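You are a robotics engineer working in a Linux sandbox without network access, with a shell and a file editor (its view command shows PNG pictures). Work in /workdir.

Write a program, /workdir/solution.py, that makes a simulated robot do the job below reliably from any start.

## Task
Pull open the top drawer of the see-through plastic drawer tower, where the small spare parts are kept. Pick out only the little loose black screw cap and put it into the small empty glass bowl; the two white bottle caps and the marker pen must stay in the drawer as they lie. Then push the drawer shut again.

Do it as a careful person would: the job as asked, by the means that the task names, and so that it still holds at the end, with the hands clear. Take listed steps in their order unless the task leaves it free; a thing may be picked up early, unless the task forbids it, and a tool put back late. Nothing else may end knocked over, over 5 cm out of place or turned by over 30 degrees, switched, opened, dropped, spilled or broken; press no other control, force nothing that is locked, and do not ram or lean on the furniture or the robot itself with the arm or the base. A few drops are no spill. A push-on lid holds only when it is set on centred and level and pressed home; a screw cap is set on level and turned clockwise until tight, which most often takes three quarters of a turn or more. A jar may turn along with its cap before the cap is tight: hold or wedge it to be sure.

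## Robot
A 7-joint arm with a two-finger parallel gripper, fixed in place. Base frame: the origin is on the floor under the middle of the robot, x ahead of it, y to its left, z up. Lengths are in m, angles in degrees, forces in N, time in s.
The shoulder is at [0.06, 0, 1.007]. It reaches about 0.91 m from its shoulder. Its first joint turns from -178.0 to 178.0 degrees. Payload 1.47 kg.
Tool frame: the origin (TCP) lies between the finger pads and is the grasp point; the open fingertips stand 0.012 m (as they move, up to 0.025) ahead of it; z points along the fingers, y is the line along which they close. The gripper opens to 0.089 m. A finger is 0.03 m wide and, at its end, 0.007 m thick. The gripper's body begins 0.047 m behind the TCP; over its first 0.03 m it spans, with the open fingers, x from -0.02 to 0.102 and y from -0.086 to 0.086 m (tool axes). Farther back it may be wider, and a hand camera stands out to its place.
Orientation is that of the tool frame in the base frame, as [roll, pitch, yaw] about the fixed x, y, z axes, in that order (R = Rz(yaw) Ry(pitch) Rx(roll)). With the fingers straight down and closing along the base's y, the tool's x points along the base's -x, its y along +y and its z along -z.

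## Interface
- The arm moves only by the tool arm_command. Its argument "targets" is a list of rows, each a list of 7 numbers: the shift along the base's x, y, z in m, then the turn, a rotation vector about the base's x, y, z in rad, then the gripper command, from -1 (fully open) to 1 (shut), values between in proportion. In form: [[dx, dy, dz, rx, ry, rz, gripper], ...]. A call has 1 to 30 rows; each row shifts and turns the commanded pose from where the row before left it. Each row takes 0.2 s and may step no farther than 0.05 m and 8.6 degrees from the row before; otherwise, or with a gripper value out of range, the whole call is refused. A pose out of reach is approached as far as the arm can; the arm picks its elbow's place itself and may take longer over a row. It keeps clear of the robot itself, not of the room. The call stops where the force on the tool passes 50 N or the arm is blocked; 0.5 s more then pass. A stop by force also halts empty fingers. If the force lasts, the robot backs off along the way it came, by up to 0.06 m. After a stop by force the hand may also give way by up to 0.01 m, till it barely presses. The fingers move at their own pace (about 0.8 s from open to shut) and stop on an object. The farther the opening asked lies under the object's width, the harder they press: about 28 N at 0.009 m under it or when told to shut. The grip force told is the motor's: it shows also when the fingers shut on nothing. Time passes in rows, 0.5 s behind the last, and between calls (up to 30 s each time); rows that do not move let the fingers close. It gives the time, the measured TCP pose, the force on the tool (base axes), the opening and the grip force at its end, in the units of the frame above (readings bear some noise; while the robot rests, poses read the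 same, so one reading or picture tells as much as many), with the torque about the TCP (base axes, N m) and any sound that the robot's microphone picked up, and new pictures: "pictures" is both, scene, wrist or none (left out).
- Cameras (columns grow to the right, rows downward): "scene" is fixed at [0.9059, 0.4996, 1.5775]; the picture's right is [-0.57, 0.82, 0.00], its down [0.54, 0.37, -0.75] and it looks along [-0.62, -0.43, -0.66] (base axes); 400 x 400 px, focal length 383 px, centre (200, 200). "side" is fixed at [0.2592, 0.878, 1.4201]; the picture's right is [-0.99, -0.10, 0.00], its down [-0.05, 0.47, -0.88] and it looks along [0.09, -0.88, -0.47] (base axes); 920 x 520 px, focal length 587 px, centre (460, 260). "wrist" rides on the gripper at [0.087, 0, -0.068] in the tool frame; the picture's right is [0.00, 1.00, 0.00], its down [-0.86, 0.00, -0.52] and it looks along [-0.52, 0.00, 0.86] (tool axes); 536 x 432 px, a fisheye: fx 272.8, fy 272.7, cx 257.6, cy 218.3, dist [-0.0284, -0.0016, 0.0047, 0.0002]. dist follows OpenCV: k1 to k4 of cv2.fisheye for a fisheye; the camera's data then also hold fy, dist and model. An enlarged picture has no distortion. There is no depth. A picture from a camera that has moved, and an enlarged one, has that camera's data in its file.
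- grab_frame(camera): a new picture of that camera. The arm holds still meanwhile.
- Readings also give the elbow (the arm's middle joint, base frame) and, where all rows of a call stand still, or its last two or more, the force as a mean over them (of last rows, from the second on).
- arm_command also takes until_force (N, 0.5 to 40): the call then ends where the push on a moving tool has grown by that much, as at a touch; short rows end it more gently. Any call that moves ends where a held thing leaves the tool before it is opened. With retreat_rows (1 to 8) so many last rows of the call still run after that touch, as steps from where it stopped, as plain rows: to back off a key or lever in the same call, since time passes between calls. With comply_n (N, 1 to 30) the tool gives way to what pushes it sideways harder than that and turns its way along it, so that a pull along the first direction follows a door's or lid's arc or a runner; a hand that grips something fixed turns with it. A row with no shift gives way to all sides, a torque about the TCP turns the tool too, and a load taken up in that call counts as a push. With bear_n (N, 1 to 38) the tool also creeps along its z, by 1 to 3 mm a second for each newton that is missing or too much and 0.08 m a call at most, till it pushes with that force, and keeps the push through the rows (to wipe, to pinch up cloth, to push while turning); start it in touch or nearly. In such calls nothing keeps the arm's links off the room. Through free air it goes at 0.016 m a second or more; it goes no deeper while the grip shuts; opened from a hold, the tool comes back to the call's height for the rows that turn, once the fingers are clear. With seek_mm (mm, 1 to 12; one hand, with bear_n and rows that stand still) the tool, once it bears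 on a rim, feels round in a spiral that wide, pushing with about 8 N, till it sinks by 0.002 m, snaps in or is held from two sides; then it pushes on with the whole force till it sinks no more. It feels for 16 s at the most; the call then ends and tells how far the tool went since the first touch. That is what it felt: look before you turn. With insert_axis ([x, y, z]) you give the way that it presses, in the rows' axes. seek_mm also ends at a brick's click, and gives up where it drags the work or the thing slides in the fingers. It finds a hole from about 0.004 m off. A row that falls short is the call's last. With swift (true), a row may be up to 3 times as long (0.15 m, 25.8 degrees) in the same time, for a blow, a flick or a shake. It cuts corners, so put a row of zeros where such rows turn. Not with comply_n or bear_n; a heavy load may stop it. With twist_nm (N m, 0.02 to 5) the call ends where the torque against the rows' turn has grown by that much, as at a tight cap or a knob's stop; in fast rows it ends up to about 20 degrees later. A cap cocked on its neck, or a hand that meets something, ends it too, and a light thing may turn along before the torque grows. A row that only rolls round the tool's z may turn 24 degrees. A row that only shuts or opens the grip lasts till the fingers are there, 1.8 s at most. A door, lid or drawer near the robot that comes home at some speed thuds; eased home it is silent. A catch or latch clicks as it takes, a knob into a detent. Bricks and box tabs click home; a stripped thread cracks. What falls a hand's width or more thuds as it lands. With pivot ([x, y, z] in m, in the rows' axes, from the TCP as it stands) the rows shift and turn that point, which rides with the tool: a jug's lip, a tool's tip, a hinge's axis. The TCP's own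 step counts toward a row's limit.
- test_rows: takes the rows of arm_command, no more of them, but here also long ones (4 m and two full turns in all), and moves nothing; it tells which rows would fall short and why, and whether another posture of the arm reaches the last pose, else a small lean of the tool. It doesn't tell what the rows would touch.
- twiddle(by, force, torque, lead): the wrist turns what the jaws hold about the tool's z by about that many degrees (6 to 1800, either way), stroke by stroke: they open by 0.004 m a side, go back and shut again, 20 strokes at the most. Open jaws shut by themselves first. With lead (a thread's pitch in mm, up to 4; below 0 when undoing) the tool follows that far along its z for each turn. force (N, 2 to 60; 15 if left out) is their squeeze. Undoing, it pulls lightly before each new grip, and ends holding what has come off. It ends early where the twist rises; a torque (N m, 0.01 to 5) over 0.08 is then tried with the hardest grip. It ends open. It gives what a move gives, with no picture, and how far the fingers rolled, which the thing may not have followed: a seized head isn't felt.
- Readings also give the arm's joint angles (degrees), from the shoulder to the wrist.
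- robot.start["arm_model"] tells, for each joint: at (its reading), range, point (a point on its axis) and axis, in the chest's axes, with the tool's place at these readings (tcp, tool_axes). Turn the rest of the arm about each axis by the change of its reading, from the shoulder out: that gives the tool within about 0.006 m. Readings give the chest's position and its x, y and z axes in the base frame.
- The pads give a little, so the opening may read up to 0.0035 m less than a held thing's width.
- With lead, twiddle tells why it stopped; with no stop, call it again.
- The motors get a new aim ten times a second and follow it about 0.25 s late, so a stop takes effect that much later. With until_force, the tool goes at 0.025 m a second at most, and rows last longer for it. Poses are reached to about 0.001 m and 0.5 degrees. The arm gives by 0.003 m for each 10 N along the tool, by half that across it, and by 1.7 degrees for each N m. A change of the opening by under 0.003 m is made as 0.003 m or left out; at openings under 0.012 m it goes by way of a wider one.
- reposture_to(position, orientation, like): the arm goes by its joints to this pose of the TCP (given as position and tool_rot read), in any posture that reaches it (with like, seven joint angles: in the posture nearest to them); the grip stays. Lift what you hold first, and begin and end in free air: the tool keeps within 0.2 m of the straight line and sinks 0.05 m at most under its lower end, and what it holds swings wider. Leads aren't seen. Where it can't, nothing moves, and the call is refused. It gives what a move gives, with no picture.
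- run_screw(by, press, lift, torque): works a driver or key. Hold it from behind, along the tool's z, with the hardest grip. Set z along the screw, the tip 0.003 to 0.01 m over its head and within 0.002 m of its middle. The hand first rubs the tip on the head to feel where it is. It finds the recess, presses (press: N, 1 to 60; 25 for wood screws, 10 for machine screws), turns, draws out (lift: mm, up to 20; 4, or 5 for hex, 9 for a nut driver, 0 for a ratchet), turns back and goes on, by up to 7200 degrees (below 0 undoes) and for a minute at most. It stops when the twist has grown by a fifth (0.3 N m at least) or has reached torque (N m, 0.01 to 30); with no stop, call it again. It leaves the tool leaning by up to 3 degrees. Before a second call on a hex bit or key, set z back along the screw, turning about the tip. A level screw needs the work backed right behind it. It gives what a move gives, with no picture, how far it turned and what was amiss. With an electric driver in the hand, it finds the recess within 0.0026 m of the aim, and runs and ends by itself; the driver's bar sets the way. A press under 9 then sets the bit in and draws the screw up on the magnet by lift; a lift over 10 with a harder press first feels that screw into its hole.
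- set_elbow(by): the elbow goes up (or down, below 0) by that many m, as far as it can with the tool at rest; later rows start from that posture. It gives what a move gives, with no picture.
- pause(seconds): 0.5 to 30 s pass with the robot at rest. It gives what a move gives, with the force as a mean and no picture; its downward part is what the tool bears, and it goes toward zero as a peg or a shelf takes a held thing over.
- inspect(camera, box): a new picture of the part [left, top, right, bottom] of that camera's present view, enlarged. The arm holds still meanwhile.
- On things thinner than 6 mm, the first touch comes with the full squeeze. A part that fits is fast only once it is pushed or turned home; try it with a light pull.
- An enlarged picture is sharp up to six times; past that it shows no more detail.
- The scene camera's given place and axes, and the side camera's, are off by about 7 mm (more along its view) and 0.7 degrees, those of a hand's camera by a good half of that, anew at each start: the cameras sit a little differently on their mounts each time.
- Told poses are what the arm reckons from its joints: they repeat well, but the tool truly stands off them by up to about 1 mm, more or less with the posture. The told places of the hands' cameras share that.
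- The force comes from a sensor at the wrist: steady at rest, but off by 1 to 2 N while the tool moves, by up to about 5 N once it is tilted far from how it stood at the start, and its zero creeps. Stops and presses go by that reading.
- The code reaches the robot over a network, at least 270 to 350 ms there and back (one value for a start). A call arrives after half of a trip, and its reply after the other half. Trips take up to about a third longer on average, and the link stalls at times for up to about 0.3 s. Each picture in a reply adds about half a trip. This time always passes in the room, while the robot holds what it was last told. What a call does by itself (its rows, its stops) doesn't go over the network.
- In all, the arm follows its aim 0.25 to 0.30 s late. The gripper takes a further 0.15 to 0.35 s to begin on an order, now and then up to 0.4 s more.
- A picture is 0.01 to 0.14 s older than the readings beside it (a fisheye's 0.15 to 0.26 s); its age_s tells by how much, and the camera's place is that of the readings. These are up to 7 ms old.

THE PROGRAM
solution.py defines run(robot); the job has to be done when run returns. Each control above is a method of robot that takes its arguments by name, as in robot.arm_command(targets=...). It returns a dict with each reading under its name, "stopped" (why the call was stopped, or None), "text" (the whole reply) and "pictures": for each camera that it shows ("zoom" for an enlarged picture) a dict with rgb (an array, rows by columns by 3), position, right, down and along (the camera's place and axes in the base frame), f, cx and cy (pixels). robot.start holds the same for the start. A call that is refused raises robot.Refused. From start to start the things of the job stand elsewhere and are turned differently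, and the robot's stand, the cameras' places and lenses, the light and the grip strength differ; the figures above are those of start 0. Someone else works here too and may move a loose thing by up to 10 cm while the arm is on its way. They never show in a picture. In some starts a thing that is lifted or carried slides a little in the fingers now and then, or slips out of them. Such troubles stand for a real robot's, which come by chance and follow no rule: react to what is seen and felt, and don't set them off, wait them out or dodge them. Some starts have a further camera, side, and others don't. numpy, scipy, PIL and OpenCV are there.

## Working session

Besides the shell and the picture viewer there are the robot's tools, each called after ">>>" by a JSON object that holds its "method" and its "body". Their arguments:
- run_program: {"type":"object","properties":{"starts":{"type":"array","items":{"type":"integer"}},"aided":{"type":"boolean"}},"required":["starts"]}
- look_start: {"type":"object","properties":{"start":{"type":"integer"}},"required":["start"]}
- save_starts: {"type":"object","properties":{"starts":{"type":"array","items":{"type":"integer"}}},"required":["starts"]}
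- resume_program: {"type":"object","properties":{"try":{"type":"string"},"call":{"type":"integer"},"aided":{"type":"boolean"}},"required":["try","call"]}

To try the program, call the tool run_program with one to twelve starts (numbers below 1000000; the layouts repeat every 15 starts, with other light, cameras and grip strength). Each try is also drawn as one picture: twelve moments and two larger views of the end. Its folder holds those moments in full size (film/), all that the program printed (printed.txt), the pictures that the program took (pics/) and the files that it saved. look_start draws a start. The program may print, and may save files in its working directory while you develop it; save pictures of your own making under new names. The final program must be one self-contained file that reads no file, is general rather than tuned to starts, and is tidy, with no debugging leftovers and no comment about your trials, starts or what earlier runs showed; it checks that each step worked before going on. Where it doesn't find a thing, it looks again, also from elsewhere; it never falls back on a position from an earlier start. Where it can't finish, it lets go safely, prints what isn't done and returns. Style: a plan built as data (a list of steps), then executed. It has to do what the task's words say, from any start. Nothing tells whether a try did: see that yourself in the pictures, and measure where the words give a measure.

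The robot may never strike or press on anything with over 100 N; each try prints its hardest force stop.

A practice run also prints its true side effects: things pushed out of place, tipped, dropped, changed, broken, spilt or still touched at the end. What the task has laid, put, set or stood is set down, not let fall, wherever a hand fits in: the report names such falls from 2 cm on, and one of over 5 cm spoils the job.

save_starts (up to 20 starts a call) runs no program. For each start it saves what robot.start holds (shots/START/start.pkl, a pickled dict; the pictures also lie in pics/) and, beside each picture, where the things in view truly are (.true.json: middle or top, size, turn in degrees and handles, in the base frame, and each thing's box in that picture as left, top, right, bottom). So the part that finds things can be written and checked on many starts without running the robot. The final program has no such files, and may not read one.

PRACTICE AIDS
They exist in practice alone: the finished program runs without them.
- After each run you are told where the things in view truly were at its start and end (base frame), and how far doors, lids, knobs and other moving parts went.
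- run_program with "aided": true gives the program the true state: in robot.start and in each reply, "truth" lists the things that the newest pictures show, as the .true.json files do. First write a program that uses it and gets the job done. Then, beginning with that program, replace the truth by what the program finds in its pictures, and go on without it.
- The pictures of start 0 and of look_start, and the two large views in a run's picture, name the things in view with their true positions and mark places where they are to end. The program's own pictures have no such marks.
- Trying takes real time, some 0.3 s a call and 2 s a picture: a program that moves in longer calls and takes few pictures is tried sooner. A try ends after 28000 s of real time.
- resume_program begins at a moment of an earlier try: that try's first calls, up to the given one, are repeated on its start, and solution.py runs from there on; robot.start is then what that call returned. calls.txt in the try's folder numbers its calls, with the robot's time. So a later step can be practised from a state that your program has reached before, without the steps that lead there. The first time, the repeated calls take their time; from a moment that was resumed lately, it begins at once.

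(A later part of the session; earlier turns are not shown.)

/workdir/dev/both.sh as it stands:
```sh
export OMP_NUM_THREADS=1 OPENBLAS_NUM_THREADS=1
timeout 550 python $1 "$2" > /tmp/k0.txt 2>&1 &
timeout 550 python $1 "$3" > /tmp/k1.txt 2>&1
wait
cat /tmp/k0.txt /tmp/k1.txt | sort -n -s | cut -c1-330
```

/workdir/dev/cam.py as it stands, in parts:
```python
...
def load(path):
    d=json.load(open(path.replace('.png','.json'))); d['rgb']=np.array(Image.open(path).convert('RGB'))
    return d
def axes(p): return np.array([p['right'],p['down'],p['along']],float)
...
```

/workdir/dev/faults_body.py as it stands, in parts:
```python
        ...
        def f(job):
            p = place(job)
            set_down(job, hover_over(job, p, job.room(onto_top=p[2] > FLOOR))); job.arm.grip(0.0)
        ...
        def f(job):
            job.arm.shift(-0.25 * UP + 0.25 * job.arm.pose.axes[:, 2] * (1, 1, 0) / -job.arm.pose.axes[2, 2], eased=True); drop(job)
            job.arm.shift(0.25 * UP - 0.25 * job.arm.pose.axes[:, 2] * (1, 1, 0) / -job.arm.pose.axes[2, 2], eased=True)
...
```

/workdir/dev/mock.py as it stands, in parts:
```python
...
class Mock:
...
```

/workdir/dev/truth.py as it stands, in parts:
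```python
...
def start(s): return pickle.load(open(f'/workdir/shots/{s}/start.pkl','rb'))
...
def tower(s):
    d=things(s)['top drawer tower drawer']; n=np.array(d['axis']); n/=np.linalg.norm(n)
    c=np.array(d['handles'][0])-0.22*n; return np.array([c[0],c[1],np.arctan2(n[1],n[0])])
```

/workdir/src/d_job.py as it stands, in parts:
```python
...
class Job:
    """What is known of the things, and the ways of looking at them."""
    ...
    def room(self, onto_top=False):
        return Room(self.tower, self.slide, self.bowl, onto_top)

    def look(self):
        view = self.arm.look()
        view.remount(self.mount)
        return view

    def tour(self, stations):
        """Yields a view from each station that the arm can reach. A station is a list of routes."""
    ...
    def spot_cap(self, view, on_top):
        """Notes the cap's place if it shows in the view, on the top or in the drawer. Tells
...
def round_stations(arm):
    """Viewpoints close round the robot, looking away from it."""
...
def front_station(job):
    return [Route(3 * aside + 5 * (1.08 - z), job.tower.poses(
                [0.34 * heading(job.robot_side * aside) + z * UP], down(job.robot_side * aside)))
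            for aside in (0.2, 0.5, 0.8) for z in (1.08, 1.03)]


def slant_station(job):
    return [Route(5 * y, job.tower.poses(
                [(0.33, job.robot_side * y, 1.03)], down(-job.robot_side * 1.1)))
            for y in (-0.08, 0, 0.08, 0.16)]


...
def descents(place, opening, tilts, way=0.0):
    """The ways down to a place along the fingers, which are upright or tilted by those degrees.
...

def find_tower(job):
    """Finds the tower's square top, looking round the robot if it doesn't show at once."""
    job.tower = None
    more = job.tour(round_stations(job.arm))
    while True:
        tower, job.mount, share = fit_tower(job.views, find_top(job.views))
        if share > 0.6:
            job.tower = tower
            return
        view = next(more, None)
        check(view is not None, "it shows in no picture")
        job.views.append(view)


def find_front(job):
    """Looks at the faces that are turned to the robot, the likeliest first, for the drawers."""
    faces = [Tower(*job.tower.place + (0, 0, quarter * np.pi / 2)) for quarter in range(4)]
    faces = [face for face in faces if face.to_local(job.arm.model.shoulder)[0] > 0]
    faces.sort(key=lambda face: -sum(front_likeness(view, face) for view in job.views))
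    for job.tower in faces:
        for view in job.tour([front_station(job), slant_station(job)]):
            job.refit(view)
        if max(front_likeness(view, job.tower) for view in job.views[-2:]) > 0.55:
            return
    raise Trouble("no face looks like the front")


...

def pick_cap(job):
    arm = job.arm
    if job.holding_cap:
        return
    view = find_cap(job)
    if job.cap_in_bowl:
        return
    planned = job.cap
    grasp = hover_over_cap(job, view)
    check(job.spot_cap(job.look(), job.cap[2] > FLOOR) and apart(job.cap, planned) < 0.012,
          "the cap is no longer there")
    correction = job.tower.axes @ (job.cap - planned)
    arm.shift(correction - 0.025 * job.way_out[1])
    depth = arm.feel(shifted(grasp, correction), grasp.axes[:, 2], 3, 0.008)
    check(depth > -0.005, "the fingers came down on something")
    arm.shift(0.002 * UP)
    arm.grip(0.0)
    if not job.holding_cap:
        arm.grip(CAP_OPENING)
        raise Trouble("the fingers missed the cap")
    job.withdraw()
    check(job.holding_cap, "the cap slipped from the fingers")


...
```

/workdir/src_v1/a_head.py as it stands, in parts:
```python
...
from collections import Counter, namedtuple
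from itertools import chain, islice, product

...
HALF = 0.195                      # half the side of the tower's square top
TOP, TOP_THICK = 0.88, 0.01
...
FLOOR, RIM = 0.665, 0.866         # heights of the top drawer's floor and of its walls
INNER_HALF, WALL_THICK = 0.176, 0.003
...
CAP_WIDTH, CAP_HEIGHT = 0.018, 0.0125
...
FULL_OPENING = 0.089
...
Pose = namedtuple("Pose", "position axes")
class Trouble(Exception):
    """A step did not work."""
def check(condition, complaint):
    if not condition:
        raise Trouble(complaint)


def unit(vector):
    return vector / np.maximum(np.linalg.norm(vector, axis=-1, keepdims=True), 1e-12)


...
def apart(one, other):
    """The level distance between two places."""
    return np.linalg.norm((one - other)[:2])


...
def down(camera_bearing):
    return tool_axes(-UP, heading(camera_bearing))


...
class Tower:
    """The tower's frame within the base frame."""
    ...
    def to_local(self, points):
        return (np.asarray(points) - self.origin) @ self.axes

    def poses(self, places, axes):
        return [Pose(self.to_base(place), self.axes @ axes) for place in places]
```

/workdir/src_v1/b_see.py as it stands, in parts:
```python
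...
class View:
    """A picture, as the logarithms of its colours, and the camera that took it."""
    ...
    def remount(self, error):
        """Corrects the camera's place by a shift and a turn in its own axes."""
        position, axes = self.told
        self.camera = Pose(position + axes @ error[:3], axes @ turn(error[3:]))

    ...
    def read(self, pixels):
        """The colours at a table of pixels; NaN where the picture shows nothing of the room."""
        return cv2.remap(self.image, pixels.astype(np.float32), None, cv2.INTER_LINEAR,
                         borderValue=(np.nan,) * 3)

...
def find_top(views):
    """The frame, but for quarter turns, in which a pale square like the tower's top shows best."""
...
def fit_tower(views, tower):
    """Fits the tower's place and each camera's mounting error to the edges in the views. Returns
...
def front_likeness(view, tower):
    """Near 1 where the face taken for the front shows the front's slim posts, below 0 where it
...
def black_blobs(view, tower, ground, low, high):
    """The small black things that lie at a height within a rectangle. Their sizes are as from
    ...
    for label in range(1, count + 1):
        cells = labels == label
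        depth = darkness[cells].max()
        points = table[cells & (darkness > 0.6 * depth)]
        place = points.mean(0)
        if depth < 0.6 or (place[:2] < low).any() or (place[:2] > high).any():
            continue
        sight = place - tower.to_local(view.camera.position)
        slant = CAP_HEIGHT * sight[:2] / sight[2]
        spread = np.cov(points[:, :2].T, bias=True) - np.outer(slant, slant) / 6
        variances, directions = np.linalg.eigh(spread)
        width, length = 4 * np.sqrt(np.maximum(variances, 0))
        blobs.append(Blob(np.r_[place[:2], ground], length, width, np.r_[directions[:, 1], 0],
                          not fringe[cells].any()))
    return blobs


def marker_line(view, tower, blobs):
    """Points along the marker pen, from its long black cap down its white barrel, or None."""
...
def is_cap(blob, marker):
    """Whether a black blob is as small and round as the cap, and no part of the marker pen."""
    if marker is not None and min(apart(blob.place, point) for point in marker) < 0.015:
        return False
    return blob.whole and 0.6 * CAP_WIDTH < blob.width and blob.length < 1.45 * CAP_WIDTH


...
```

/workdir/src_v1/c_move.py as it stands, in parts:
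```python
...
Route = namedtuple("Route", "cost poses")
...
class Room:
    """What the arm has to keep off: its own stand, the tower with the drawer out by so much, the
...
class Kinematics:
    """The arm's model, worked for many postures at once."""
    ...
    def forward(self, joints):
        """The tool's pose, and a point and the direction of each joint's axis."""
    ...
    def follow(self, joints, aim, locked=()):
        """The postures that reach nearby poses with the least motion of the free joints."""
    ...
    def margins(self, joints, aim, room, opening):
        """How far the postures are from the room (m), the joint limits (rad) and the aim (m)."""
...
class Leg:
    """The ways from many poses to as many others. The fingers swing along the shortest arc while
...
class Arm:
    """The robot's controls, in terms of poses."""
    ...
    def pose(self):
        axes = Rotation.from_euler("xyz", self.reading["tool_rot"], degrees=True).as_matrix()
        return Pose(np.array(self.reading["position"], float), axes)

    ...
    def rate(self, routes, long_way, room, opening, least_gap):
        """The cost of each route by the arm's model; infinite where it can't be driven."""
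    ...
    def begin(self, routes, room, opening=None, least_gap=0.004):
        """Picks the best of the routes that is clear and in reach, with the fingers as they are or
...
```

```bash
cd /workdir; for s in 17 19 21 22; do echo == $s; sed -n '/FAULT/,$p' runs/013_start$s/log.txt | grep -E "CAP|BOWL|BEGIN|TROUBLE|FEEL" | head -12 | cut -c1-170; ls runs/013_start$s/pics | grep png | tr '\n' ' '; done; ls runs/013_start24/pics | grep png; cat dev/mont.py
```

```text
== 17
  BEGIN 792 fingers [ 0.1388  0.1043 -0.9848] camera [0.3816 0.912  0.1504]
  BEGIN 792 fingers [ 0.  0. -1.] camera [0.512 0.859 0.   ]
TROUBLE Trouble('the cap slipped from the fingers')
  BEGIN 3 fingers [ 0.  0. -1.] camera [-1.      0.0029  0.    ]
  CAP False [0.3109 0.0386 0.665 ] [0.2932 0.3635 0.665 ] marker [0.3527 0.1604 0.2453 0.1657]
  BEGIN 72 fingers [ 0.2147  0.2535 -0.9432] camera [-0.5165  0.8491  0.1106]
  BOWL True [-0.01   0.1    0.884] [0.6139 0.3012 0.884 ]
  CAP True [-0.0657  0.0269  0.88  ] [0.6699 0.3742 0.88  ] marker [0.3527 0.1604 0.2453 0.1657]
TROUBLE Trouble('the arm has no clear way there')
  BEGIN 3 fingers [ 0.  0. -1.] camera [-1.      0.0029  0.    ]
  CAP False [-0.0657  0.0269  0.88  ] [0.6699 0.3742 0.88  ] marker [0.3528 0.1605 0.2454 0.1654]
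  BEGIN 72 fingers [ 0.2177  0.251  -0.9432] camera [-0.5066  0.8551  0.1106]
000_scene.png 000_side.png 000_wrist.png 003_wrist.png 007_wrist.png 010_wrist.png 043_wrist.png 048_wrist.png 070_wrist.png 073_wrist.png 077_wrist.png 081_wrist.png 085_wrist.png 088_wrist.png 092_wrist.png 095_wrist.png 099_wrist.png 102_wrist.png 106_wrist.png 110_wrist.png 113_wrist.png 117_wrist.png == 19
  BEGIN 792 fingers [ 0.4543 -0.4548 -0.766 ] camera [-0.706   0.3406 -0.6209]
  FEEL 2 1.2
  BEGIN 792 fingers [ 0.2012 -0.2766 -0.9397] camera [-0.5529  0.7598 -0.342 ]
TROUBLE Trouble('the cap slipped from the fingers')
  BEGIN 3 fingers [ 0.  0. -1.] camera [-0.7067  0.7075  0.    ]
  CAP True [0.1686 0.0001 0.665 ] [ 0.5921 -0.0235  0.665 ] marker [0.2895 0.1226 0.182  0.1237]
  BEGIN 792 fingers [ 0.4543 -0.4548 -0.766 ] camera [-0.5414  0.542  -0.6428]
  CAP False [0.1686 0.0001 0.665 ] [ 0.5921 -0.0235  0.665 ] marker [0.2895 0.1226 0.182  0.1237]
TROUBLE Trouble('the cap is no longer there')
  BEGIN 3 fingers [ 0.  0. -1.] camera [-0.7067  0.7075  0.    ]
  CAP True [0.1686 0.0005 0.665 ] [ 0.5917 -0.0238  0.665 ] marker [0.289  0.123  0.1815 0.122 ]
  BEGIN 792 fingers [ 0.4543 -0.4548 -0.766 ] camera [-0.5414  0.542  -0.6428]
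000_scene.png 000_side.png 000_wrist.png 003_wrist.png 007_wrist.png 010_wrist.png 045_wrist.png 052_wrist.png 081_wrist.png 086_wrist.png 092_wrist.png 097_wrist.png 103_wrist.png 108_wrist.png 114_wrist.png 119_wrist.png 124_wrist.png 129_wrist.png 135_wrist.png 140_wrist.png 145_wrist.png 150_wrist.png == 21
  BEGIN 792 fingers [ 0.6428 -0.002  -0.766 ] camera [-0.766   0.0023 -0.6428]
  FEEL 2 -1.7
  BEGIN 792 fingers [ 0.  0. -1.] camera [-0.1719  0.9851  0.    ]
TROUBLE Trouble('the cap slipped from the fingers')
  BEGIN 3 fingers [ 0.  0. -1.] camera [-0.7049  0.7093  0.    ]
  CAP True [ 0.2317 -0.1456  0.665 ] [0.5811 0.4765 0.665 ] marker [0.3529 0.0895 0.2455 0.0927]
  BEGIN 792 fingers [ 0.6428 -0.002  -0.766 ] camera [-0.7407 -0.2565 -0.6209]
  CAP False [ 0.2317 -0.1456  0.665 ] [0.5811 0.4765 0.665 ] marker [0.3529 0.0895 0.2455 0.0927]
TROUBLE Trouble('the cap is no longer there')
  BEGIN 3 fingers [ 0.  0. -1.] camera [-0.7049  0.7093  0.    ]
  CAP True [ 0.2315 -0.146   0.665 ] [0.5815 0.4766 0.665 ] marker [0.3521 0.0895 0.2446 0.0919]
  BEGIN 792 fingers [ 0.6428 -0.002  -0.766 ] camera [-0.7407 -0.2565 -0.6209]
000_scene.png 000_side.png 000_wrist.png 006_wrist.png 011_wrist.png 015_wrist.png 046_wrist.png 053_wrist.png 079_wrist.png 084_wrist.png 090_wrist.png 095_wrist.png 101_wrist.png 106_wrist.png 112_wrist.png 117_wrist.png 123_wrist.png 127_wrist.png 133_wrist.png 138_wrist.png 144_wrist.png 148_wrist.png == 22
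  BEGIN 792 fingers [ 0.1352  0.109  -0.9848] camera [0.3502 0.9245 0.1504]
  FEEL 2 -3.5
  BEGIN 792 fingers [ 0.1735  0.0069 -0.9848] camera [0.984  0.0393 0.1736]
TROUBLE Trouble('the cap slipped from the fingers')
  BEGIN 3 fingers [ 0.  0. -1.] camera [-0.7059  0.7083  0.    ]
  CAP False [ 0.3108 -0.0486  0.665 ] [0.5615 0.1456 0.665 ] marker [0.3516 0.0738 0.2442 0.0774]
  BEGIN 72 fingers [ 0.3198  0.2718 -0.9077] camera [-0.127   0.9616  0.2432]
  BOWL True [ 0.086 -0.112  0.884] [0.7651 0.0311 0.884 ]
  CAP True [ 0.0309 -0.0219  0.88  ] [ 0.7402 -0.0715  0.88  ] marker [0.3516 0.0738 0.2442 0.0774]
  BEGIN 792 fingers [ 0.123   0.1226 -0.9848] camera [0.2511 0.9562 0.1504]
  CAP False [ 0.0309 -0.0219  0.88  ] [ 0.7402 -0.0715  0.88  ] marker [0.3516 0.0738 0.2442 0.0774]
TROUBLE Trouble('the cap is no longer there')
000_scene.png 000_side.png 000_wrist.png 007_wrist.png 011_wrist.png 014_wrist.png 048_wrist.png 053_wrist.png 081_wrist.png 084_wrist.png 089_wrist.png 095_wrist.png 098_wrist.png 103_wrist.png 109_wrist.png 112_wrist.png 117_wrist.png 123_wrist.png 126_wrist.png 131_wrist.png 136_wrist.png 139_wrist.png 144_wrist.png 150_wrist.png 153_wrist.png 158_wrist.png 163_wrist.png 167_wrist.png 171_wrist.png 000_scene.png
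000_side.png
000_wrist.png
003_wrist.png
007_wrist.png
011_wrist.png
015_wrist.png
022_wrist.png
030_wrist.png
import sys
from PIL import Image, ImageDraw
out=sys.argv[1]; cols=int(sys.argv[2]); fs=sys.argv[3:]
ims=[Image.open(f).convert('RGB') for f in fs]
w=max(i.width for i in ims); h=max(i.height for i in ims)
W=Image.new('RGB',(w*cols,h*((len(ims)+cols-1)//cols)))
for k,i in enumerate(ims):
    ImageDraw.Draw(i).text((3,3),'/'.join(fs[k].split('/')[-3:]),fill=(255,255,0))
    W.paste(i,(w*(k%cols),h*(k//cols)))
W.save(out)
```

```bash
cd /workdir; python dev/mont.py /tmp/m1.png 3 runs/013_start17/pics/073_wrist.png runs/013_start19/pics/086_wrist.png runs/013_start21/pics/084_wrist.png runs/013_start22/pics/084_wrist.png runs/013_start22/pics/089_wrist.png runs/013_start19/pics/081_wrist.png; python dev/mont.py /tmp/m2.png 3 runs/013_start24/pics/0{03,07,11,15,22,30}_wrist.png
```

```text
(no output)
```

View /tmp/m1.png

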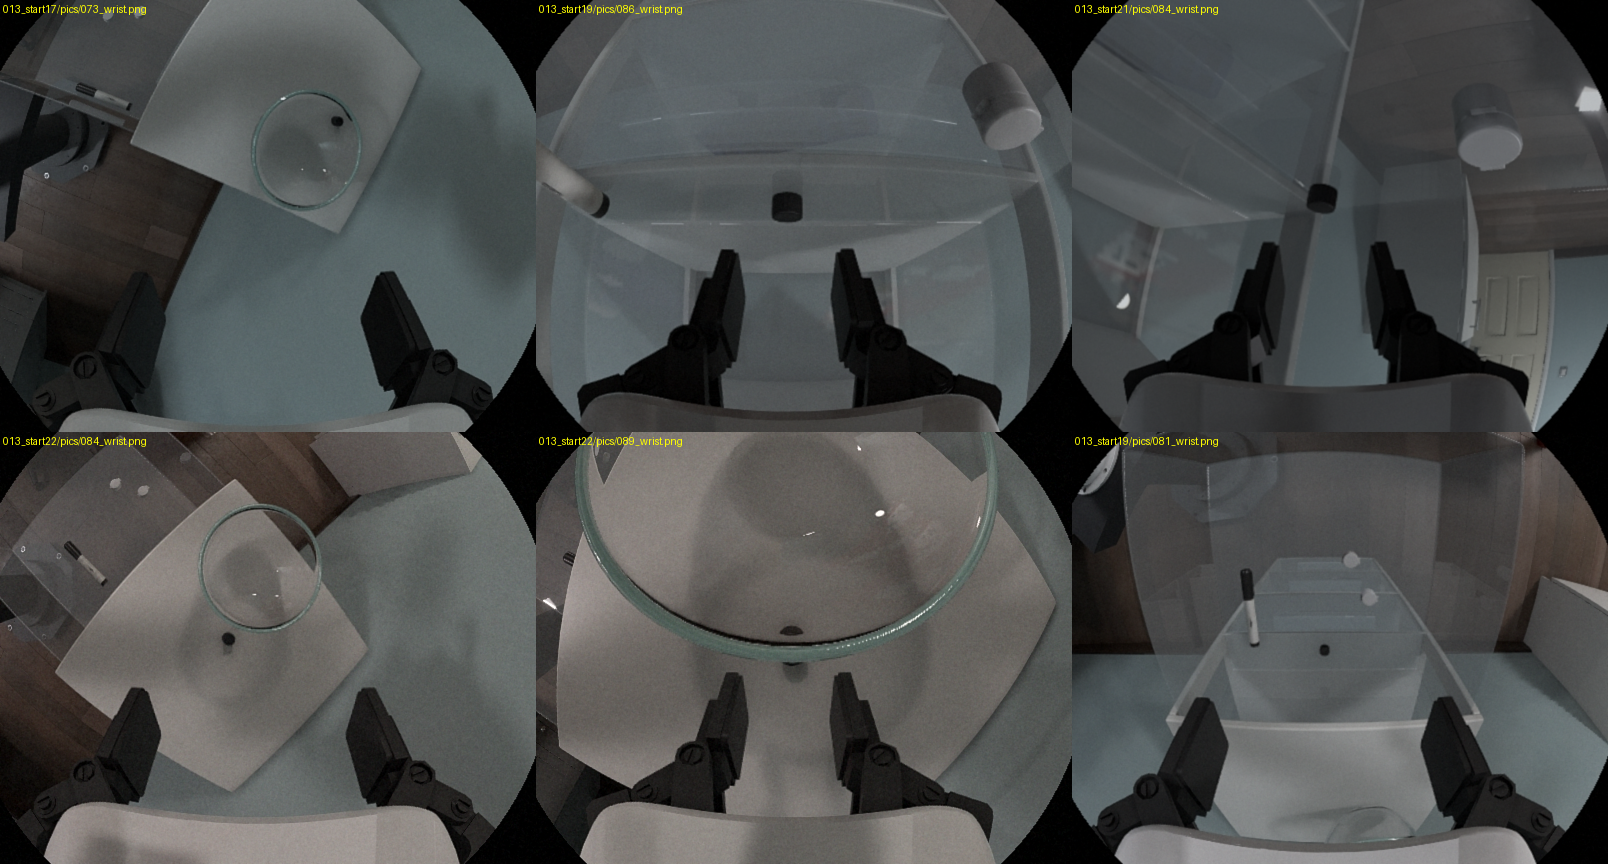

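View /tmp/m2.png

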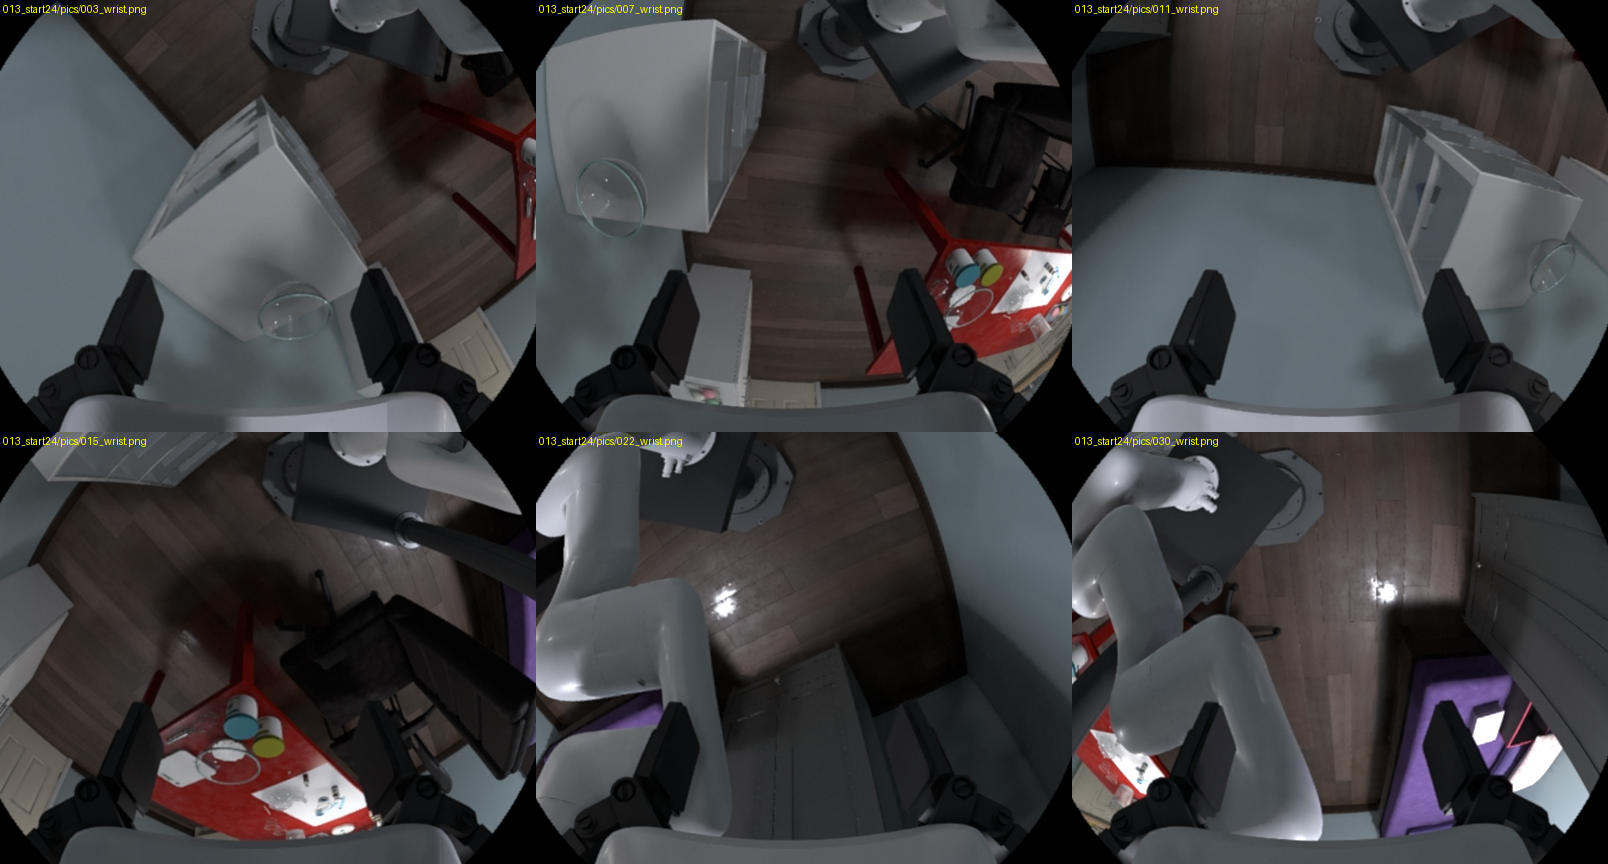

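```bash
cd /workdir; python - <<'E'
p='/workdir/src/b_see.py'; s=open(p).read()
s=s.replace('''        spread = np.cov(points[:, :2].T, bias=True) - np.outer(slant, slant) / 6
        variances, directions = np.linalg.eigh(spread)
        width, length = 4 * np.sqrt(np.maximum(variances, 0))
''','''        variances, directions = np.linalg.eigh(np.cov(points[:, :2].T, bias=True))
        extent = 4 * np.sqrt(np.abs(variances)) * directions @ directions.T
        (width, length), directions = np.linalg.eigh(extent - np.outer(slant, unit(slant)))
''')
open(p,'w').write(s)
E
cat > dev/blobs.py <<'E'
import sys,pickle,glob; sys.path.insert(0,'/workdir/dev')
import numpy as np
src=''.join(open(f'/workdir/src/{f}.py').read() for f in ('a_head','b_see','c_move','d_job')); exec(src)
np.set_printoptions(precision=3,suppress=True,linewidth=200)
for r in sorted(sum([glob.glob(f'/workdir/runs/{g}') for g in sys.argv[1].split(',')],[])):
    try: V=pickle.load(open(r+'/views.pkl','rb'))
    except Exception: continue
    out=[]; n=0
    for x in V:
        if x['step'] not in ('pick_cap','see_cap_in_bowl','stand_clear'): continue
        n+=1
        if n>7: break
        v=View('wrist',x['picture'],Pose(*x['tool']),x['width']); v.remount(x['mount']); T=Tower(*x['tower'])
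        top=x['step']!='pick_cap' or T.to_local(x['tool'][0])[0]<.2 and x['tool'][0][2]>.88
        B=black_blobs(v,T,TOP,(-HALF,-HALF),(HALF,HALF)) if top else black_blobs(v,T,FLOOR,(x['slide']-INNER_HALF,-INNER_HALF),(x['slide']+HALF,INNER_HALF))
        m=None if top else marker_line(v,T,B)
        out.append(('T' if top else 'D')+('m' if m is not None else '')+' '+' '.join(f"{'*' if is_cap(b,m) else '' if b.whole else '~'}{b.width*1000:.0f}x{b.length*1000:.0f}" for b in B))
    print(r.split('/')[-1],' | '.join(out))
E
bash dev/both.sh dev/blobs.py "011_*,012_*" "013_*"
```

```text
011_start20 Dm *12x14 17x45 | Dm *15x17 17x55 | T *15x17 | T *14x15
011_start27 Dm 7x17 *15x16 18x51 | D *18x18 ~17x50 | T *17x18 | T 6x54 *15x17
011_start6 Dm *14x15 18x49 | Dm -6x11 *16x17 16x54 | T *17x17 | T *15x16
012_start60 Dm 4x14 *15x15 18x51 | Dm -3x13 *17x18 16x54 | T *17x18 | T *15x16
012_start61 Dm 6x16 *15x16 17x51 | Dm *17x18 15x56 | T *16x18 | T *15x16
012_start62 Dm *14x15 16x50 | Dm -3x12 *17x18 16x54 | T *17x18 | T *16x16
012_start63 Dm *13x14 19x47 | Dm -1x13 *16x17 16x53 | T *16x17 | T *14x16
012_start64 Dm *14x15 18x51 | Dm -8x13 *15x17 18x56 | T *17x18 | T *15x17
012_start65 Dm *14x15 16x46 | Dm -7x11 *16x17 16x53 | T *16x18 1x18 | T *14x16
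012_start67 Dm 2x15 *14x15 18x48 | Dm -2x12 *17x18 16x54 | T *16x18 | T *15x16
012_start68 Dm *14x15 17x49 | D *17x18 ~16x47 | T *16x17 | T *15x16
012_start69 Dm 8x17 *14x15 16x50 | Dm -2x12 *17x18 15x57 | T *17x18 | T *15x17
012_start70 Dm *15x16 19x48 | Dm *16x18 17x54 | T 9x17 *16x17 | T *15x16
012_start71 Dm *14x16 17x50 | Dm -7x11 *15x17 17x58 | T *17x18 ~1x14 | T *15x16
012_start73 Dm *15x17 18x48 | Dm -7x11 *16x18 17x55 | T *18x19 | T *16x17
013_start15 Dm *14x15 17x51 | Dm -1x13 *17x18 15x54 | Dm *15x16 17x50 | Dm -1x14 *17x18 15x54 | T *17x18 | T *14x16
013_start16 Dm 5x15 *14x15 17x50 | Dm -2x13 *16x18 17x53 | Dm 5x15 *14x15 16x50 | Dm -3x13 *16x17 16x54 | T *16x17 ~-10x11 ~-5x11 | T *15x16
013_start17 Dm 4x14 *15x16 16x51 | Dm -1x14 *16x18 16x55 | Dm 4x14 16x50 | T *12x14 | Dm 4x15 16x51 | T *13x14 | Dm 4x14 16x50
013_start18 Dm 3x16 *15x15 19x48 | Dm -0x14 *16x18 15x54 | Dm 3x16 19x49 | T *15x16 | T *15x16 | T *16x16
013_start19 Dm *14x15 18x49 | Dm -6x12 *16x17 17x56 | Dm *14x16 18x49 | D *16x18 -5x11 *12x19 | Dm *14x16 17x49 | D *16x18 -7x10 *13x20 | Dm *15x15 17x47
013_start21 Dm *14x15 18x48 | Dm -4x12 *15x17 16x52 | Dm *14x15 18x49 | D *11x17 | Dm *14x15 18x48 | D 8x17 | Dm *14x15 18x48
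013_start22 Dm *14x16 18x48 | Dm -1x14 *17x18 16x55 | Dm 3x16 19x50 | T *15x17 | T  | Dm 3x16 18x50 | T *15x16
013_start23 Dm 2x15 *14x16 18x49 | Dm -4x12 *17x17 17x57 | T *17x18 | T *16x16
013_start24 
013_start25 Dm *15x15 18x50 | Dm *16x18 16x56 | T *16x18 | T *15x16
013_start26 Dm *14x15 17x48 | Dm -6x13 *16x17 17x57
013_start29 Dm 2x17 *15x16 19x49 | Dm -1x14 *16x18 16x54 | Dm 3x17 19x49 *12x14 | Dm 3x16 19x49 *13x14 | Dm 18x49 *13x14 | Dm 2x17 19x50 *12x14 | Dm 3x17 19x49 *12x14
```

```bash
cd /workdir; cat > /tmp/b.py <<'E'
import sys,pickle; sys.path.insert(0,'/workdir/dev'); import truth
src=''.join(open(f'/workdir/src/{f}.py').read() for f in ('a_head','b_see','c_move','d_job')); exec(src)
np.set_printoptions(precision=3,suppress=True,linewidth=200)
V=[View('wrist',x['picture'],Pose(*x['tool']),x['width']) for x in pickle.load(open('/workdir/runs/013_start24/views.pkl','rb'))]
print(truth.tower(24))
for sub in ([0],[1],[2],[3],[4],[5],[0,1],[0,1,2],[3,4,5],[5,4,3,2],[5,4,3,2,1],[0,1,2,3,4,5]):
    vs=[V[i] for i in sub]
    for v in vs: v.remount(np.zeros(6))
    t,m,s=fit_tower(vs,find_top(vs)); print(sub,t.place,round(s,2))
E
python /tmp/b.py
cat > /tmp/f.py <<'E'
import sys; sys.path.insert(0,'/workdir/dev')
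from mock import *
for s in (29,15,16,20,27):
  T=Tower(*truth.tower(s)); st=truth.start(s); k=Kinematics(st)
  R=Mock(st); arm=Arm(R); room=Room(T,.304,None); arm.opening=FULL_OPENING
  arm.begin([Route(0,T.poses([(.33,0,1.01)],down(a))) for a in (-.5,0,.5)],room)
  for opening in (.04,.03):
    line=[]
    for x,y in ((.44,0),(.46,0),(.476,0),(.485,0),(.33,.15),(.33,.165),(.33,-.15),(.33,-.165),(.46,.14),(.46,-.14),(.2,.14),(.2,-.14)):
        c=np.array([x,y,FLOOR]); D=list(descents(c,opening,[10,20,30,40]))
        routes=[Route(cost,T.poses([h,l-.05*a[:,2],l],a)) for cost,a,h,l in D]
        cost=np.minimum(arm.rate(routes,0,room,opening,.002),arm.rate(routes,1,room,opening,.002))
        line.append(f'({x},{y}):{np.isfinite(cost).sum()}')
    print(s,opening,*line,flush=True)
E
python /tmp/f.py
```

```text
[ 0.64  -0.145  2.356]
[0] [ 0.641 -0.146  0.784] 0.62
[1] [ 0.64  -0.147  0.781] 0.9
[2] [ 0.637 -0.146  0.785] 0.69
[3] [0.321 0.323 0.871] 0.14
[4] [-0.176 -0.375  0.776] 0.24
[5] [-0.838  0.009  0.792] 0.24
[0, 1] [ 0.64  -0.144  0.781] 0.88
[0, 1, 2] [ 0.64  -0.144  0.782] 0.87
[3, 4, 5] [-0.684  0.464  0.773] 0.25
[5, 4, 3, 2] [-0.684  0.464  0.773] 0.25
[5, 4, 3, 2, 1] [ 0.639 -0.144  0.783] 0.86
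[0, 1, 2, 3, 4, 5] [ 0.639 -0.144  0.783] 0.84
29 0.04 (0.44,0):81 (0.46,0):27 (0.476,0):0 (0.485,0):0 (0.33,0.15):10 (0.33,0.165):0 (0.33,-0.15):2 (0.33,-0.165):0 (0.46,0.14):2 (0.46,-0.14):6 (0.2,0.14):12 (0.2,-0.14):5
29 0.03 (0.44,0):92 (0.46,0):31 (0.476,0):0 (0.485,0):0 (0.33,0.15):23 (0.33,0.165):0 (0.33,-0.15):8 (0.33,-0.165):0 (0.46,0.14):8 (0.46,-0.14):12 (0.2,0.14):12 (0.2,-0.14):5
15 0.04 (0.44,0):80 (0.46,0):34 (0.476,0):0 (0.485,0):0 (0.33,0.15):10 (0.33,0.165):0 (0.33,-0.15):3 (0.33,-0.165):0 (0.46,0.14):6 (0.46,-0.14):6 (0.2,0.14):3 (0.2,-0.14):1
15 0.03 (0.44,0):89 (0.46,0):41 (0.476,0):0 (0.485,0):0 (0.33,0.15):23 (0.33,0.165):0 (0.33,-0.15):8 (0.33,-0.165):0 (0.46,0.14):12 (0.46,-0.14):12 (0.2,0.14):2 (0.2,-0.14):1
16 0.04 (0.44,0):81 (0.46,0):27 (0.476,0):0 (0.485,0):0 (0.33,0.15):10 (0.33,0.165):0 (0.33,-0.15):12 (0.33,-0.165):0 (0.46,0.14):2 (0.46,-0.14):6 (0.2,0.14):12 (0.2,-0.14):1
16 0.03 (0.44,0):92 (0.46,0):31 (0.476,0):0 (0.485,0):0 (0.33,0.15):23 (0.33,0.165):0 (0.33,-0.15):20 (0.33,-0.165):0 (0.46,0.14):8 (0.46,-0.14):12 (0.2,0.14):12 (0.2,-0.14):2
20 0.04 (0.44,0):30 (0.46,0):7 (0.476,0):0 (0.485,0):0 (0.33,0.15):0 (0.33,0.165):0 (0.33,-0.15):26 (0.33,-0.165):0 (0.46,0.14):0 (0.46,-0.14):6 (0.2,0.14):0 (0.2,-0.14):0
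20 0.03 (0.44,0):38 (0.46,0):9 (0.476,0):0 (0.485,0):0 (0.33,0.15):0 (0.33,0.165):0 (0.33,-0.15):39 (0.33,-0.165):0 (0.46,0.14):0 (0.46,-0.14):12 (0.2,0.14):0 (0.2,-0.14):0
27 0.04 (0.44,0):67 (0.46,0):22 (0.476,0):0 (0.485,0):0 (0.33,0.15):9 (0.33,0.165):0 (0.33,-0.15):10 (0.33,-0.165):0 (0.46,0.14):5 (0.46,-0.14):6 (0.2,0.14):1 (0.2,-0.14):7
27 0.03 (0.44,0):74 (0.46,0):24 (0.476,0):0 (0.485,0):0 (0.33,0.15):20 (0.33,0.165):0 (0.33,-0.15):23 (0.33,-0.165):0 (0.46,0.14):10 (0.46,-0.14):12 (0.2,0.14):1 (0.2,-0.14):10
```

```bash
cd /workdir; python - <<'E'
p='/workdir/src/b_see.py'; s=open(p).read()
s=s.replace("slant = CAP_HEIGHT * sight[:2] / sight[2]","slant = 0.9 * CAP_HEIGHT * sight[:2] / sight[2]")
open(p,'w').write(s)
p='/workdir/src/a_head.py'; s=open(p).read()
s=s.replace("from itertools import chain,","from itertools import accumulate, chain,")
open(p,'w').write(s)
p='/workdir/src/d_job.py'; s=open(p).read()
a=s.index('def find_tower(job):'); b=s.index('def find_front(job):')
s=s[:a]+'''def find_tower(job):
    """Finds the tower's square top in the views at hand, or else in new ones round the robot."""
    job.tower = None
    new_views = accumulate([view] for view in job.tour(round_stations(job.arm)))
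    for views in chain([job.views], new_views):
        tower, mount, share = fit_tower(views, find_top(views))
        if share > 0.6:
            job.tower, job.mount, job.views = tower, mount, views
            return
    raise Trouble("it shows in no picture")


'''+s[b:]
s=s.replace('''def pick_cap(job):
    arm = job.arm
''','''def pick_cap(job):
    """Picks the cap up where a close look shows it. If that view is blocked, the place has to be
    the one at which the cap was seen the time before."""
    arm, earlier = job.arm, job.cap
''')
s=s.replace('''    check(job.spot_cap(job.look(), job.cap[2] > FLOOR) and apart(job.cap, planned) < 0.012,
          "the cap is no longer there")
''','''    if not job.spot_cap(job.look(), on_top=planned[2] > FLOOR):
        check(earlier is not None and apart(earlier, planned) < 0.005, "the cap doesn't show there")
    check(apart(job.cap, planned) < 0.012, "the cap has moved")
''')
open(p,'w').write(s)
E
cat > dev/faces.py <<'E'
import sys,pickle; sys.path.insert(0,'/workdir/dev'); import truth
src=''.join(open(f'/workdir/src/{f}.py').read() for f in ('a_head','b_see','c_move','d_job')); exec(src)
class R: pass
for s in eval(sys.argv[1]):
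    r=R(); r.start=truth.start(s); job=Job(r); t,m,share=fit_tower(job.views,find_top(job.views)); T=Tower(*truth.tower(s))
    faces=[Tower(*t.place+(0,0,q*np.pi/2)) for q in range(4)]; faces=[f for f in faces if f.to_local(job.arm.model.shoulder)[0]>0]
    sc={bool(f.out@T.out>.9):sum(front_likeness(v,f) for v in job.views) for f in faces}
    print(s,len(job.views),f'{share:.2f} {sc[True]:.2f} {sc[False]:.2f}','WRONG' if sc[True]<=sc[False] else '',flush=True)
E
bash dev/both.sh dev/faces.py "range(0,55,2)" "range(1,55,2)" | paste - - - -
```

```text
0 3 0.98 1.77 0.00 	1 3 0.86 1.01 0.26 	2 3 0.93 0.99 0.21 	3 3 1.00 1.33 0.00 
4 3 0.99 1.92 0.00 	5 3 0.97 1.17 -0.45 	6 3 0.95 0.98 0.04 	7 3 0.97 1.13 -0.51 
8 3 0.85 0.35 0.01 	9 3 0.92 0.93 -0.46 	10 3 0.97 0.72 -0.15 	11 3 0.99 1.65 -0.28 
12 3 0.92 1.79 0.03 	13 3 0.97 0.74 -0.94 	14 3 0.99 1.74 0.00 	15 3 0.99 1.87 0.00 
16 3 0.98 1.33 -0.08 	17 3 0.94 0.64 0.11 	18 3 0.92 0.92 0.10 	19 3 0.97 1.78 0.00 
20 3 0.88 0.97 0.22 	21 3 0.93 1.00 0.24 	22 3 0.99 1.94 -0.00 	23 3 0.98 1.62 0.00 
24 3 0.93 1.08 -0.18 	25 3 1.00 1.63 0.00 	26 3 0.97 1.45 -0.34 	27 3 0.99 2.12 -0.04 
28 3 0.98 1.84 -0.47 	29 3 0.98 1.99 0.01 	30 3 0.92 0.09 -0.03 	31 3 0.95 0.74 0.29 
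32 3 0.92 2.00 0.00 	33 3 1.00 1.53 -0.07 	34 3 0.93 1.20 -0.21 	35 3 0.94 1.90 -0.02 
36 3 0.98 1.99 -0.06 	37 3 0.96 0.97 -0.49 	38 3 0.95 0.95 -0.15 	39 3 0.99 2.12 0.00 
40 3 0.93 0.92 0.05 	41 3 0.87 1.29 0.04 	42 3 0.93 1.83 0.05 	43 3 0.97 1.91 -0.90 
44 3 0.83 1.08 -0.99 	45 3 0.97 1.19 0.02 	46 3 0.93 0.36 -0.01 	47 3 0.94 1.45 0.01 
48 3 0.95 0.88 0.40 	49 3 0.95 1.82 0.00 	50 3 0.97 1.72 -0.58 	51 3 0.97 1.17 -0.07 
52 3 0.97 2.36 0.01 	53 3 0.97 1.01 -0.77 	54 3 0.99 1.59 0.00 	
```

```bash
cd /workdir; sed 's/job=Job(r);/r.start["pictures"].pop("side"); job=Job(r);/' dev/faces.py > dev/faces2.py; bash dev/both.sh dev/faces2.py "range(0,55,2)" "range(1,55,2)" | paste - - - -; ls runs/012_start*/pics/000_side.png | wc -l
```

```text
0 2 1.00 0.99 0.00 	1 2 0.85 1.01 0.16 	2 2 0.91 0.63 0.21 	3 2 1.00 0.50 0.00 
4 2 0.99 1.92 0.00 	5 2 0.95 0.91 -0.61 	6 2 0.96 0.98 0.03 	7 2 0.97 0.14 -0.52 
8 2 0.83 0.47 0.01 	9 2 0.92 0.71 0.04 	10 2 0.97 0.71 0.00 	11 2 0.99 1.66 0.00 
12 2 0.98 1.83 0.04 	13 2 0.99 0.84 -0.94 	14 2 0.99 0.90 0.00 	15 2 0.99 1.87 0.00 
16 2 0.97 0.60 -0.08 	17 2 0.94 0.64 0.11 	18 2 0.92 0.93 0.10 	19 2 0.96 1.90 0.00 
20 2 0.83 0.97 0.21 	21 2 0.92 1.00 0.23 	22 2 0.98 0.97 -0.00 	23 2 0.97 1.62 0.00 
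24 2 0.89 0.17 -0.18 	25 2 1.00 1.62 0.00 	26 2 0.99 1.49 0.00 	27 2 0.98 1.11 -0.04 
28 2 1.00 0.83 -0.47 	29 2 0.97 0.99 0.01 	30 2 0.91 0.10 0.00 	31 2 0.94 0.74 0.29 
32 2 0.93 1.17 0.00 	33 2 1.00 1.52 0.00 	34 2 0.88 0.20 -0.20 	35 2 0.93 1.10 -0.04 
36 2 0.98 1.99 -0.05 	37 2 0.96 0.18 -0.51 	38 2 0.93 0.95 0.07 	39 2 0.98 1.45 0.00 
40 2 0.96 0.21 0.05 	41 2 0.86 0.34 0.07 	42 2 0.92 1.02 0.05 	43 2 0.96 1.01 -0.90 
44 2 0.84 1.04 -0.67 	45 2 0.95 0.42 0.02 	46 2 0.90 0.10 -0.01 	47 2 0.91 0.83 0.01 
48 2 0.94 0.13 0.40 WRONG	49 2 0.95 0.88 0.00 	50 2 0.94 1.00 -0.48 	51 2 0.98 0.19 -0.04 
52 2 0.96 1.95 0.01 	53 2 0.96 1.01 -0.77 	54 2 1.00 1.60 0.00 	
12
```

```bash
cd /workdir; cat > dev/wrong.py <<'E'
import sys; sys.path.insert(0,'/workdir/dev')
import mock; from mock import *
class M(Mock):
    def arm_command(s,targets,**k):
        for r in targets:
            out=Mock.arm_command(s,[r]); s.qs.append(s.q[0].copy())
        return out
for s in eval(sys.argv[1]):
    T=Tower(*truth.tower(s)); st=truth.start(s); st['pictures']={}
    R=M(st); R.qs=[]; job=Job(R); Job.look=lambda s:0
    faces=[Tower(*T.place+(0,0,q*np.pi/2)) for q in (1,2,3)]; W=[f for f in faces if f.to_local(job.arm.model.shoulder)[0]>0][0]
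    n=[]
    for job.tower in (W,T):
        n.append(len(list(job.tour([front_station(job),slant_station(job)]))))
    q=np.array(R.qs); g=R.k.margins(q,R.k.forward(q)[0],Room(T),.089)[0]
    print(s,n,f'{g.min():.3f}',T.to_local(R.k.forward(q)[0].position[g.argmin()]),flush=True)
E
bash dev/both.sh dev/wrong.py "range(0,30,2)" "range(1,30,2)" | paste - -
```

```text
0 [2, 2] 0.015 [-0.08  0.33  1.03]	Passing over a viewpoint: the arm has no clear way there.
Passing over a viewpoint: the arm has no clear way there.	Passing over a viewpoint: the arm has no clear way there.
Passing over a viewpoint: the arm has no clear way there.	Passing over a viewpoint: the arm has no clear way there.
Passing over a viewpoint: the arm has no clear way there.	1 [2, 2] 0.015 [-0.08  0.33  1.03]
2 [2, 2] 0.015 [-0.08  0.33  1.03]	3 [2, 2] 0.015 [-0.08  0.33  1.03]
4 [2, 2] 0.015 [-0.08  0.33  1.03]	5 [2, 2] 0.015 [-0.08  0.33  1.03]
6 [2, 2] 0.015 [-0.08  0.33  1.03]	7 [2, 2] 0.015 [-0.08  0.33  1.03]
8 [2, 2] 0.062 [0.333 0.068 1.08 ]	9 [2, 2] 0.015 [-0.08  0.33  1.03]
10 [2, 2] 0.063 [0.036 0.268 1.037]	11 [2, 2] 0.015 [-0.08  0.33  1.03]
12 [1, 0] 0.006 [ 0.068 -0.333  1.03 ]	13 [2, 2] 0.063 [ 0.045 -0.259  1.039]
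14 [2, 2] 0.015 [-0.08  0.33  1.03]	15 [2, 2] 0.015 [-0.08  0.33  1.03]
16 [2, 2] 0.015 [-0.08  0.33  1.03]	17 [2, 2] 0.015 [-0.08  0.33  1.03]
18 [2, 2] 0.015 [-0.08  0.33  1.03]	19 [2, 2] 0.015 [-0.08  0.33  1.03]
20 [2, 2] 0.015 [-0.08  0.33  1.03]	21 [2, 2] 0.015 [-0.08  0.33  1.03]
22 [2, 2] 0.015 [-0.08  0.33  1.03]	23 [2, 2] 0.041 [0.333 0.068 1.08 ]
24 [2, 2] 0.015 [-0.08  0.33  1.03]	25 [2, 2] 0.013 [ 0.661 -0.038  1.227]
26 [2, 2] 0.015 [-0.08  0.33  1.03]	27 [1, 0] 0.008 [ 0.068 -0.333  1.08 ]
28 [2, 2] 0.063 [ 0.045 -0.259  1.039]	29 [2, 2] 0.015 [-0.08  0.33  1.03]
```

```bash
cd /workdir; cat > /tmp/w.py <<'E'
import sys; sys.path.insert(0,'/workdir/dev')
import mock; from mock import *
for s in (12,27,42):
    T=Tower(*truth.tower(s)); st=truth.start(s); st['pictures']={}
    R=Mock(st); job=Job(R); Job.look=lambda s:0
    faces=[Tower(*T.place+(0,0,q*np.pi/2)) for q in (1,2,3)]; W=[f for f in faces if f.to_local(job.arm.model.shoulder)[0]>0][0]
    print('start',T.to_local(job.arm.pose.position),np.degrees(R.q),W.to_local(job.arm.model.shoulder))
    job.tower=W
    for _ in job.tour([front_station(job),slant_station(job)]): print(T.to_local(job.arm.pose.position),np.degrees(R.q),R.notes)
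    job.tower=T; arm=job.arm
    for r in front_station(job):
      for lw in (0,1):
        q=arm.joints; m=[]
        for aim in Leg(arm.pose,r.poses[0],lw,arm.model.shoulder).poses(.025):
            aim=Pose(aim.position[None],aim.axes[None]); q=arm.model.follow(q,aim); m.append(np.ravel(arm.model.margins(q,aim,job.room(),.089)))
        m=np.array(m); print('  ',T.to_local(r.poses[0].position),lw,m.min(0)[:2],m.max(0)[2],np.degrees(q))
E
python /tmp/w.py 2>&1 | head -34
```

```text
start [ 0.451 -0.195  1.199] [[  78.5  -37.1  -40.7   98.5  -24.7  109.6 -144.7]] [0.457 0.248 1.007]
[ 0.068 -0.333  1.03 ] [[  52.248  -63.887   27.552  145.764   24.642   94.826 -169.046]] ['u', 'u', 'u']
Passing over a viewpoint: the arm has no clear way there.
   [ 0.333 -0.068  1.08 ] 0 [ 0.018 -1.629] 9.815978208770232e-07 [[  44.785  -15.684  -10.405  114.313   -2.828   81.144 -268.319]]
   [ 0.333 -0.068  1.08 ] 1 [-0.093  0.199] 2.2037801168233192e-07 [[-68.373 -62.62   55.22  109.273  50.506 109.051  43.223]]
   [ 0.333 -0.068  1.03 ] 0 [ 0.017 -1.633] 1.0276943695617145e-06 [[  43.299  -15.576   -9.476  122.438   -2.645   72.96  -268.574]]
   [ 0.333 -0.068  1.03 ] 1 [-0.089  0.199] 2.0007722521758534e-07 [[-65.836 -66.183  58.696 117.141  53.616 103.818  42.189]]
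   [ 0.298 -0.163  1.08 ] 0 [ 0.022 -1.213] 1.006912116748305e-06 [[  49.572  -35.661  -10.055  129.503   -5.853   85.768 -244.519]]
   [ 0.298 -0.163  1.08 ] 1 [-0.076  0.199] 8.404309217678128e-08 [[-65.363 -79.142  40.002 122.969  48.062 121.919  47.76 ]]
   [ 0.298 -0.163  1.03 ] 0 [ 0.022 -1.225] 1.0074171758764365e-06 [[  47.612  -36.279   -9.467  138.178   -5.709   77.794 -245.159]]
   [ 0.298 -0.163  1.03 ] 1 [-0.075  0.199] 7.78970623984097e-08 [[-61.175 -83.561  44.42  131.485  51.465 117.223  48.633]]
   [ 0.237 -0.244  1.08 ] 0 [ 0.026 -0.754] 8.140002644266643e-07 [[  52.675  -52.241   -2.657  138.595   -2.098   93.621 -218.224]]
   [ 0.237 -0.244  1.08 ] 1 [-0.074  0.201] 3.7856977005037036e-08 [[-69.57  -95.101  24.602 129.389  39.35  139.148  50.76 ]]
   [ 0.237 -0.244  1.03 ] 0 [ 0.029 -0.769] 1.2422719529851474e-06 [[  51.198  -54.685   -2.1    147.977   -1.71    86.698 -219.056]]
   [ 0.237 -0.244  1.03 ] 1 [-0.072  0.201] 3.523175505744713e-08 [[ -63.807 -102.032   29.08   138.703   43.305  136.118   54.623]]
start [ 0.409 -0.166  1.211] [[  73.7  -29.6  -35.8   96.1  -17.7  107.7 -143.9]] [0.457 0.248 1.007]
[ 0.068 -0.333  1.08 ] [[  53.358  -59.528   23.82   136.786   20.681   99.806 -166.799]] ['u', 'u']
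Passing over a viewpoint: the arm has no clear way there.
   [ 0.333 -0.068  1.08 ] 0 [ 0.02  -1.608] 9.433296097490729e-07 [[  50.301  -16.031  -15.07   114.312   -4.172   81.218 -267.108]]
   [ 0.333 -0.068  1.08 ] 1 [-0.096  0.239] 2.2037134838020045e-07 [[-66.343 -60.183  55.931 109.618  48.69  106.911  44.76 ]]
   [ 0.333 -0.068  1.03 ] 0 [ 0.02 -1.61] 1.0148083388193224e-06 [[  49.098  -15.916  -14.577  122.437   -4.145   73.035 -267.27 ]]
   [ 0.333 -0.068  1.03 ] 1 [-0.094  0.238] 2.0921709287718933e-07 [[-64.112 -63.754  59.292 117.451  51.947 101.688  43.532]]
   [ 0.298 -0.163  1.08 ] 0 [ 0.025 -1.173] 7.797798153746729e-07 [[  54.508  -36.255  -13.433  129.445   -7.921   86.093 -242.199]]
   [ 0.298 -0.163  1.08 ] 1 [-0.077  0.238] 8.358166412072735e-08 [[-63.982 -78.081  40.335 123.176  47.464 120.748  48.746]]
   [ 0.298 -0.163  1.03 ] 0 [ 0.025 -1.181] 8.87118084763023e-07 [[  52.711  -36.879  -13.297  138.116   -8.115   78.137 -242.663]]
   [ 0.298 -0.163  1.03 ] 1 [-0.072  0.238] 8.156307279667342e-08 [[-60.067 -82.561  44.662 131.655  50.943 116.162  49.398]]
   [ 0.237 -0.244  1.08 ] 0 [ 0.032 -0.71 ] 1.1094210754737686e-06 [[  56.714  -52.448   -4.867  138.568   -3.871   93.772 -215.67 ]]
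   [ 0.237 -0.244  1.08 ] 1 [-0.077  0.239] 3.663414105193073e-08 [[-69.405 -95.042  24.625 129.411  39.303 139.064  50.862]]
   [ 0.237 -0.244  1.03 ] 0 [ 0.029 -0.722] 1.3922904841811113e-06 [[  55.273  -54.877   -4.647  147.952   -3.811   86.845 -216.353]]
   [ 0.237 -0.244  1.03 ] 1 [-0.074  0.239] 3.540213290527923e-08 [[ -64.003 -102.143   28.973  138.672   43.25   136.283   54.409]]
start [ 0.349 -0.214  1.183] [[  61.7  -40.1  -20.7  111.8  -13.7  105.9 -138.4]] [0.458 0.248 1.007]
[ 0.068 -0.333  1.08 ] [[  87.638  -51.755    7.091  138.088    5.58    93.436 -144.079]] []
Passing over a viewpoint: the arm has no clear way there.
   [ 0.333 -0.068  1.08 ] 0 [ 0.024 -1.35 ] 9.918628420061762e-07 [[  95.674  -26.938  -49.583  113.455  -20.247   85.098 -252.37 ]]
```

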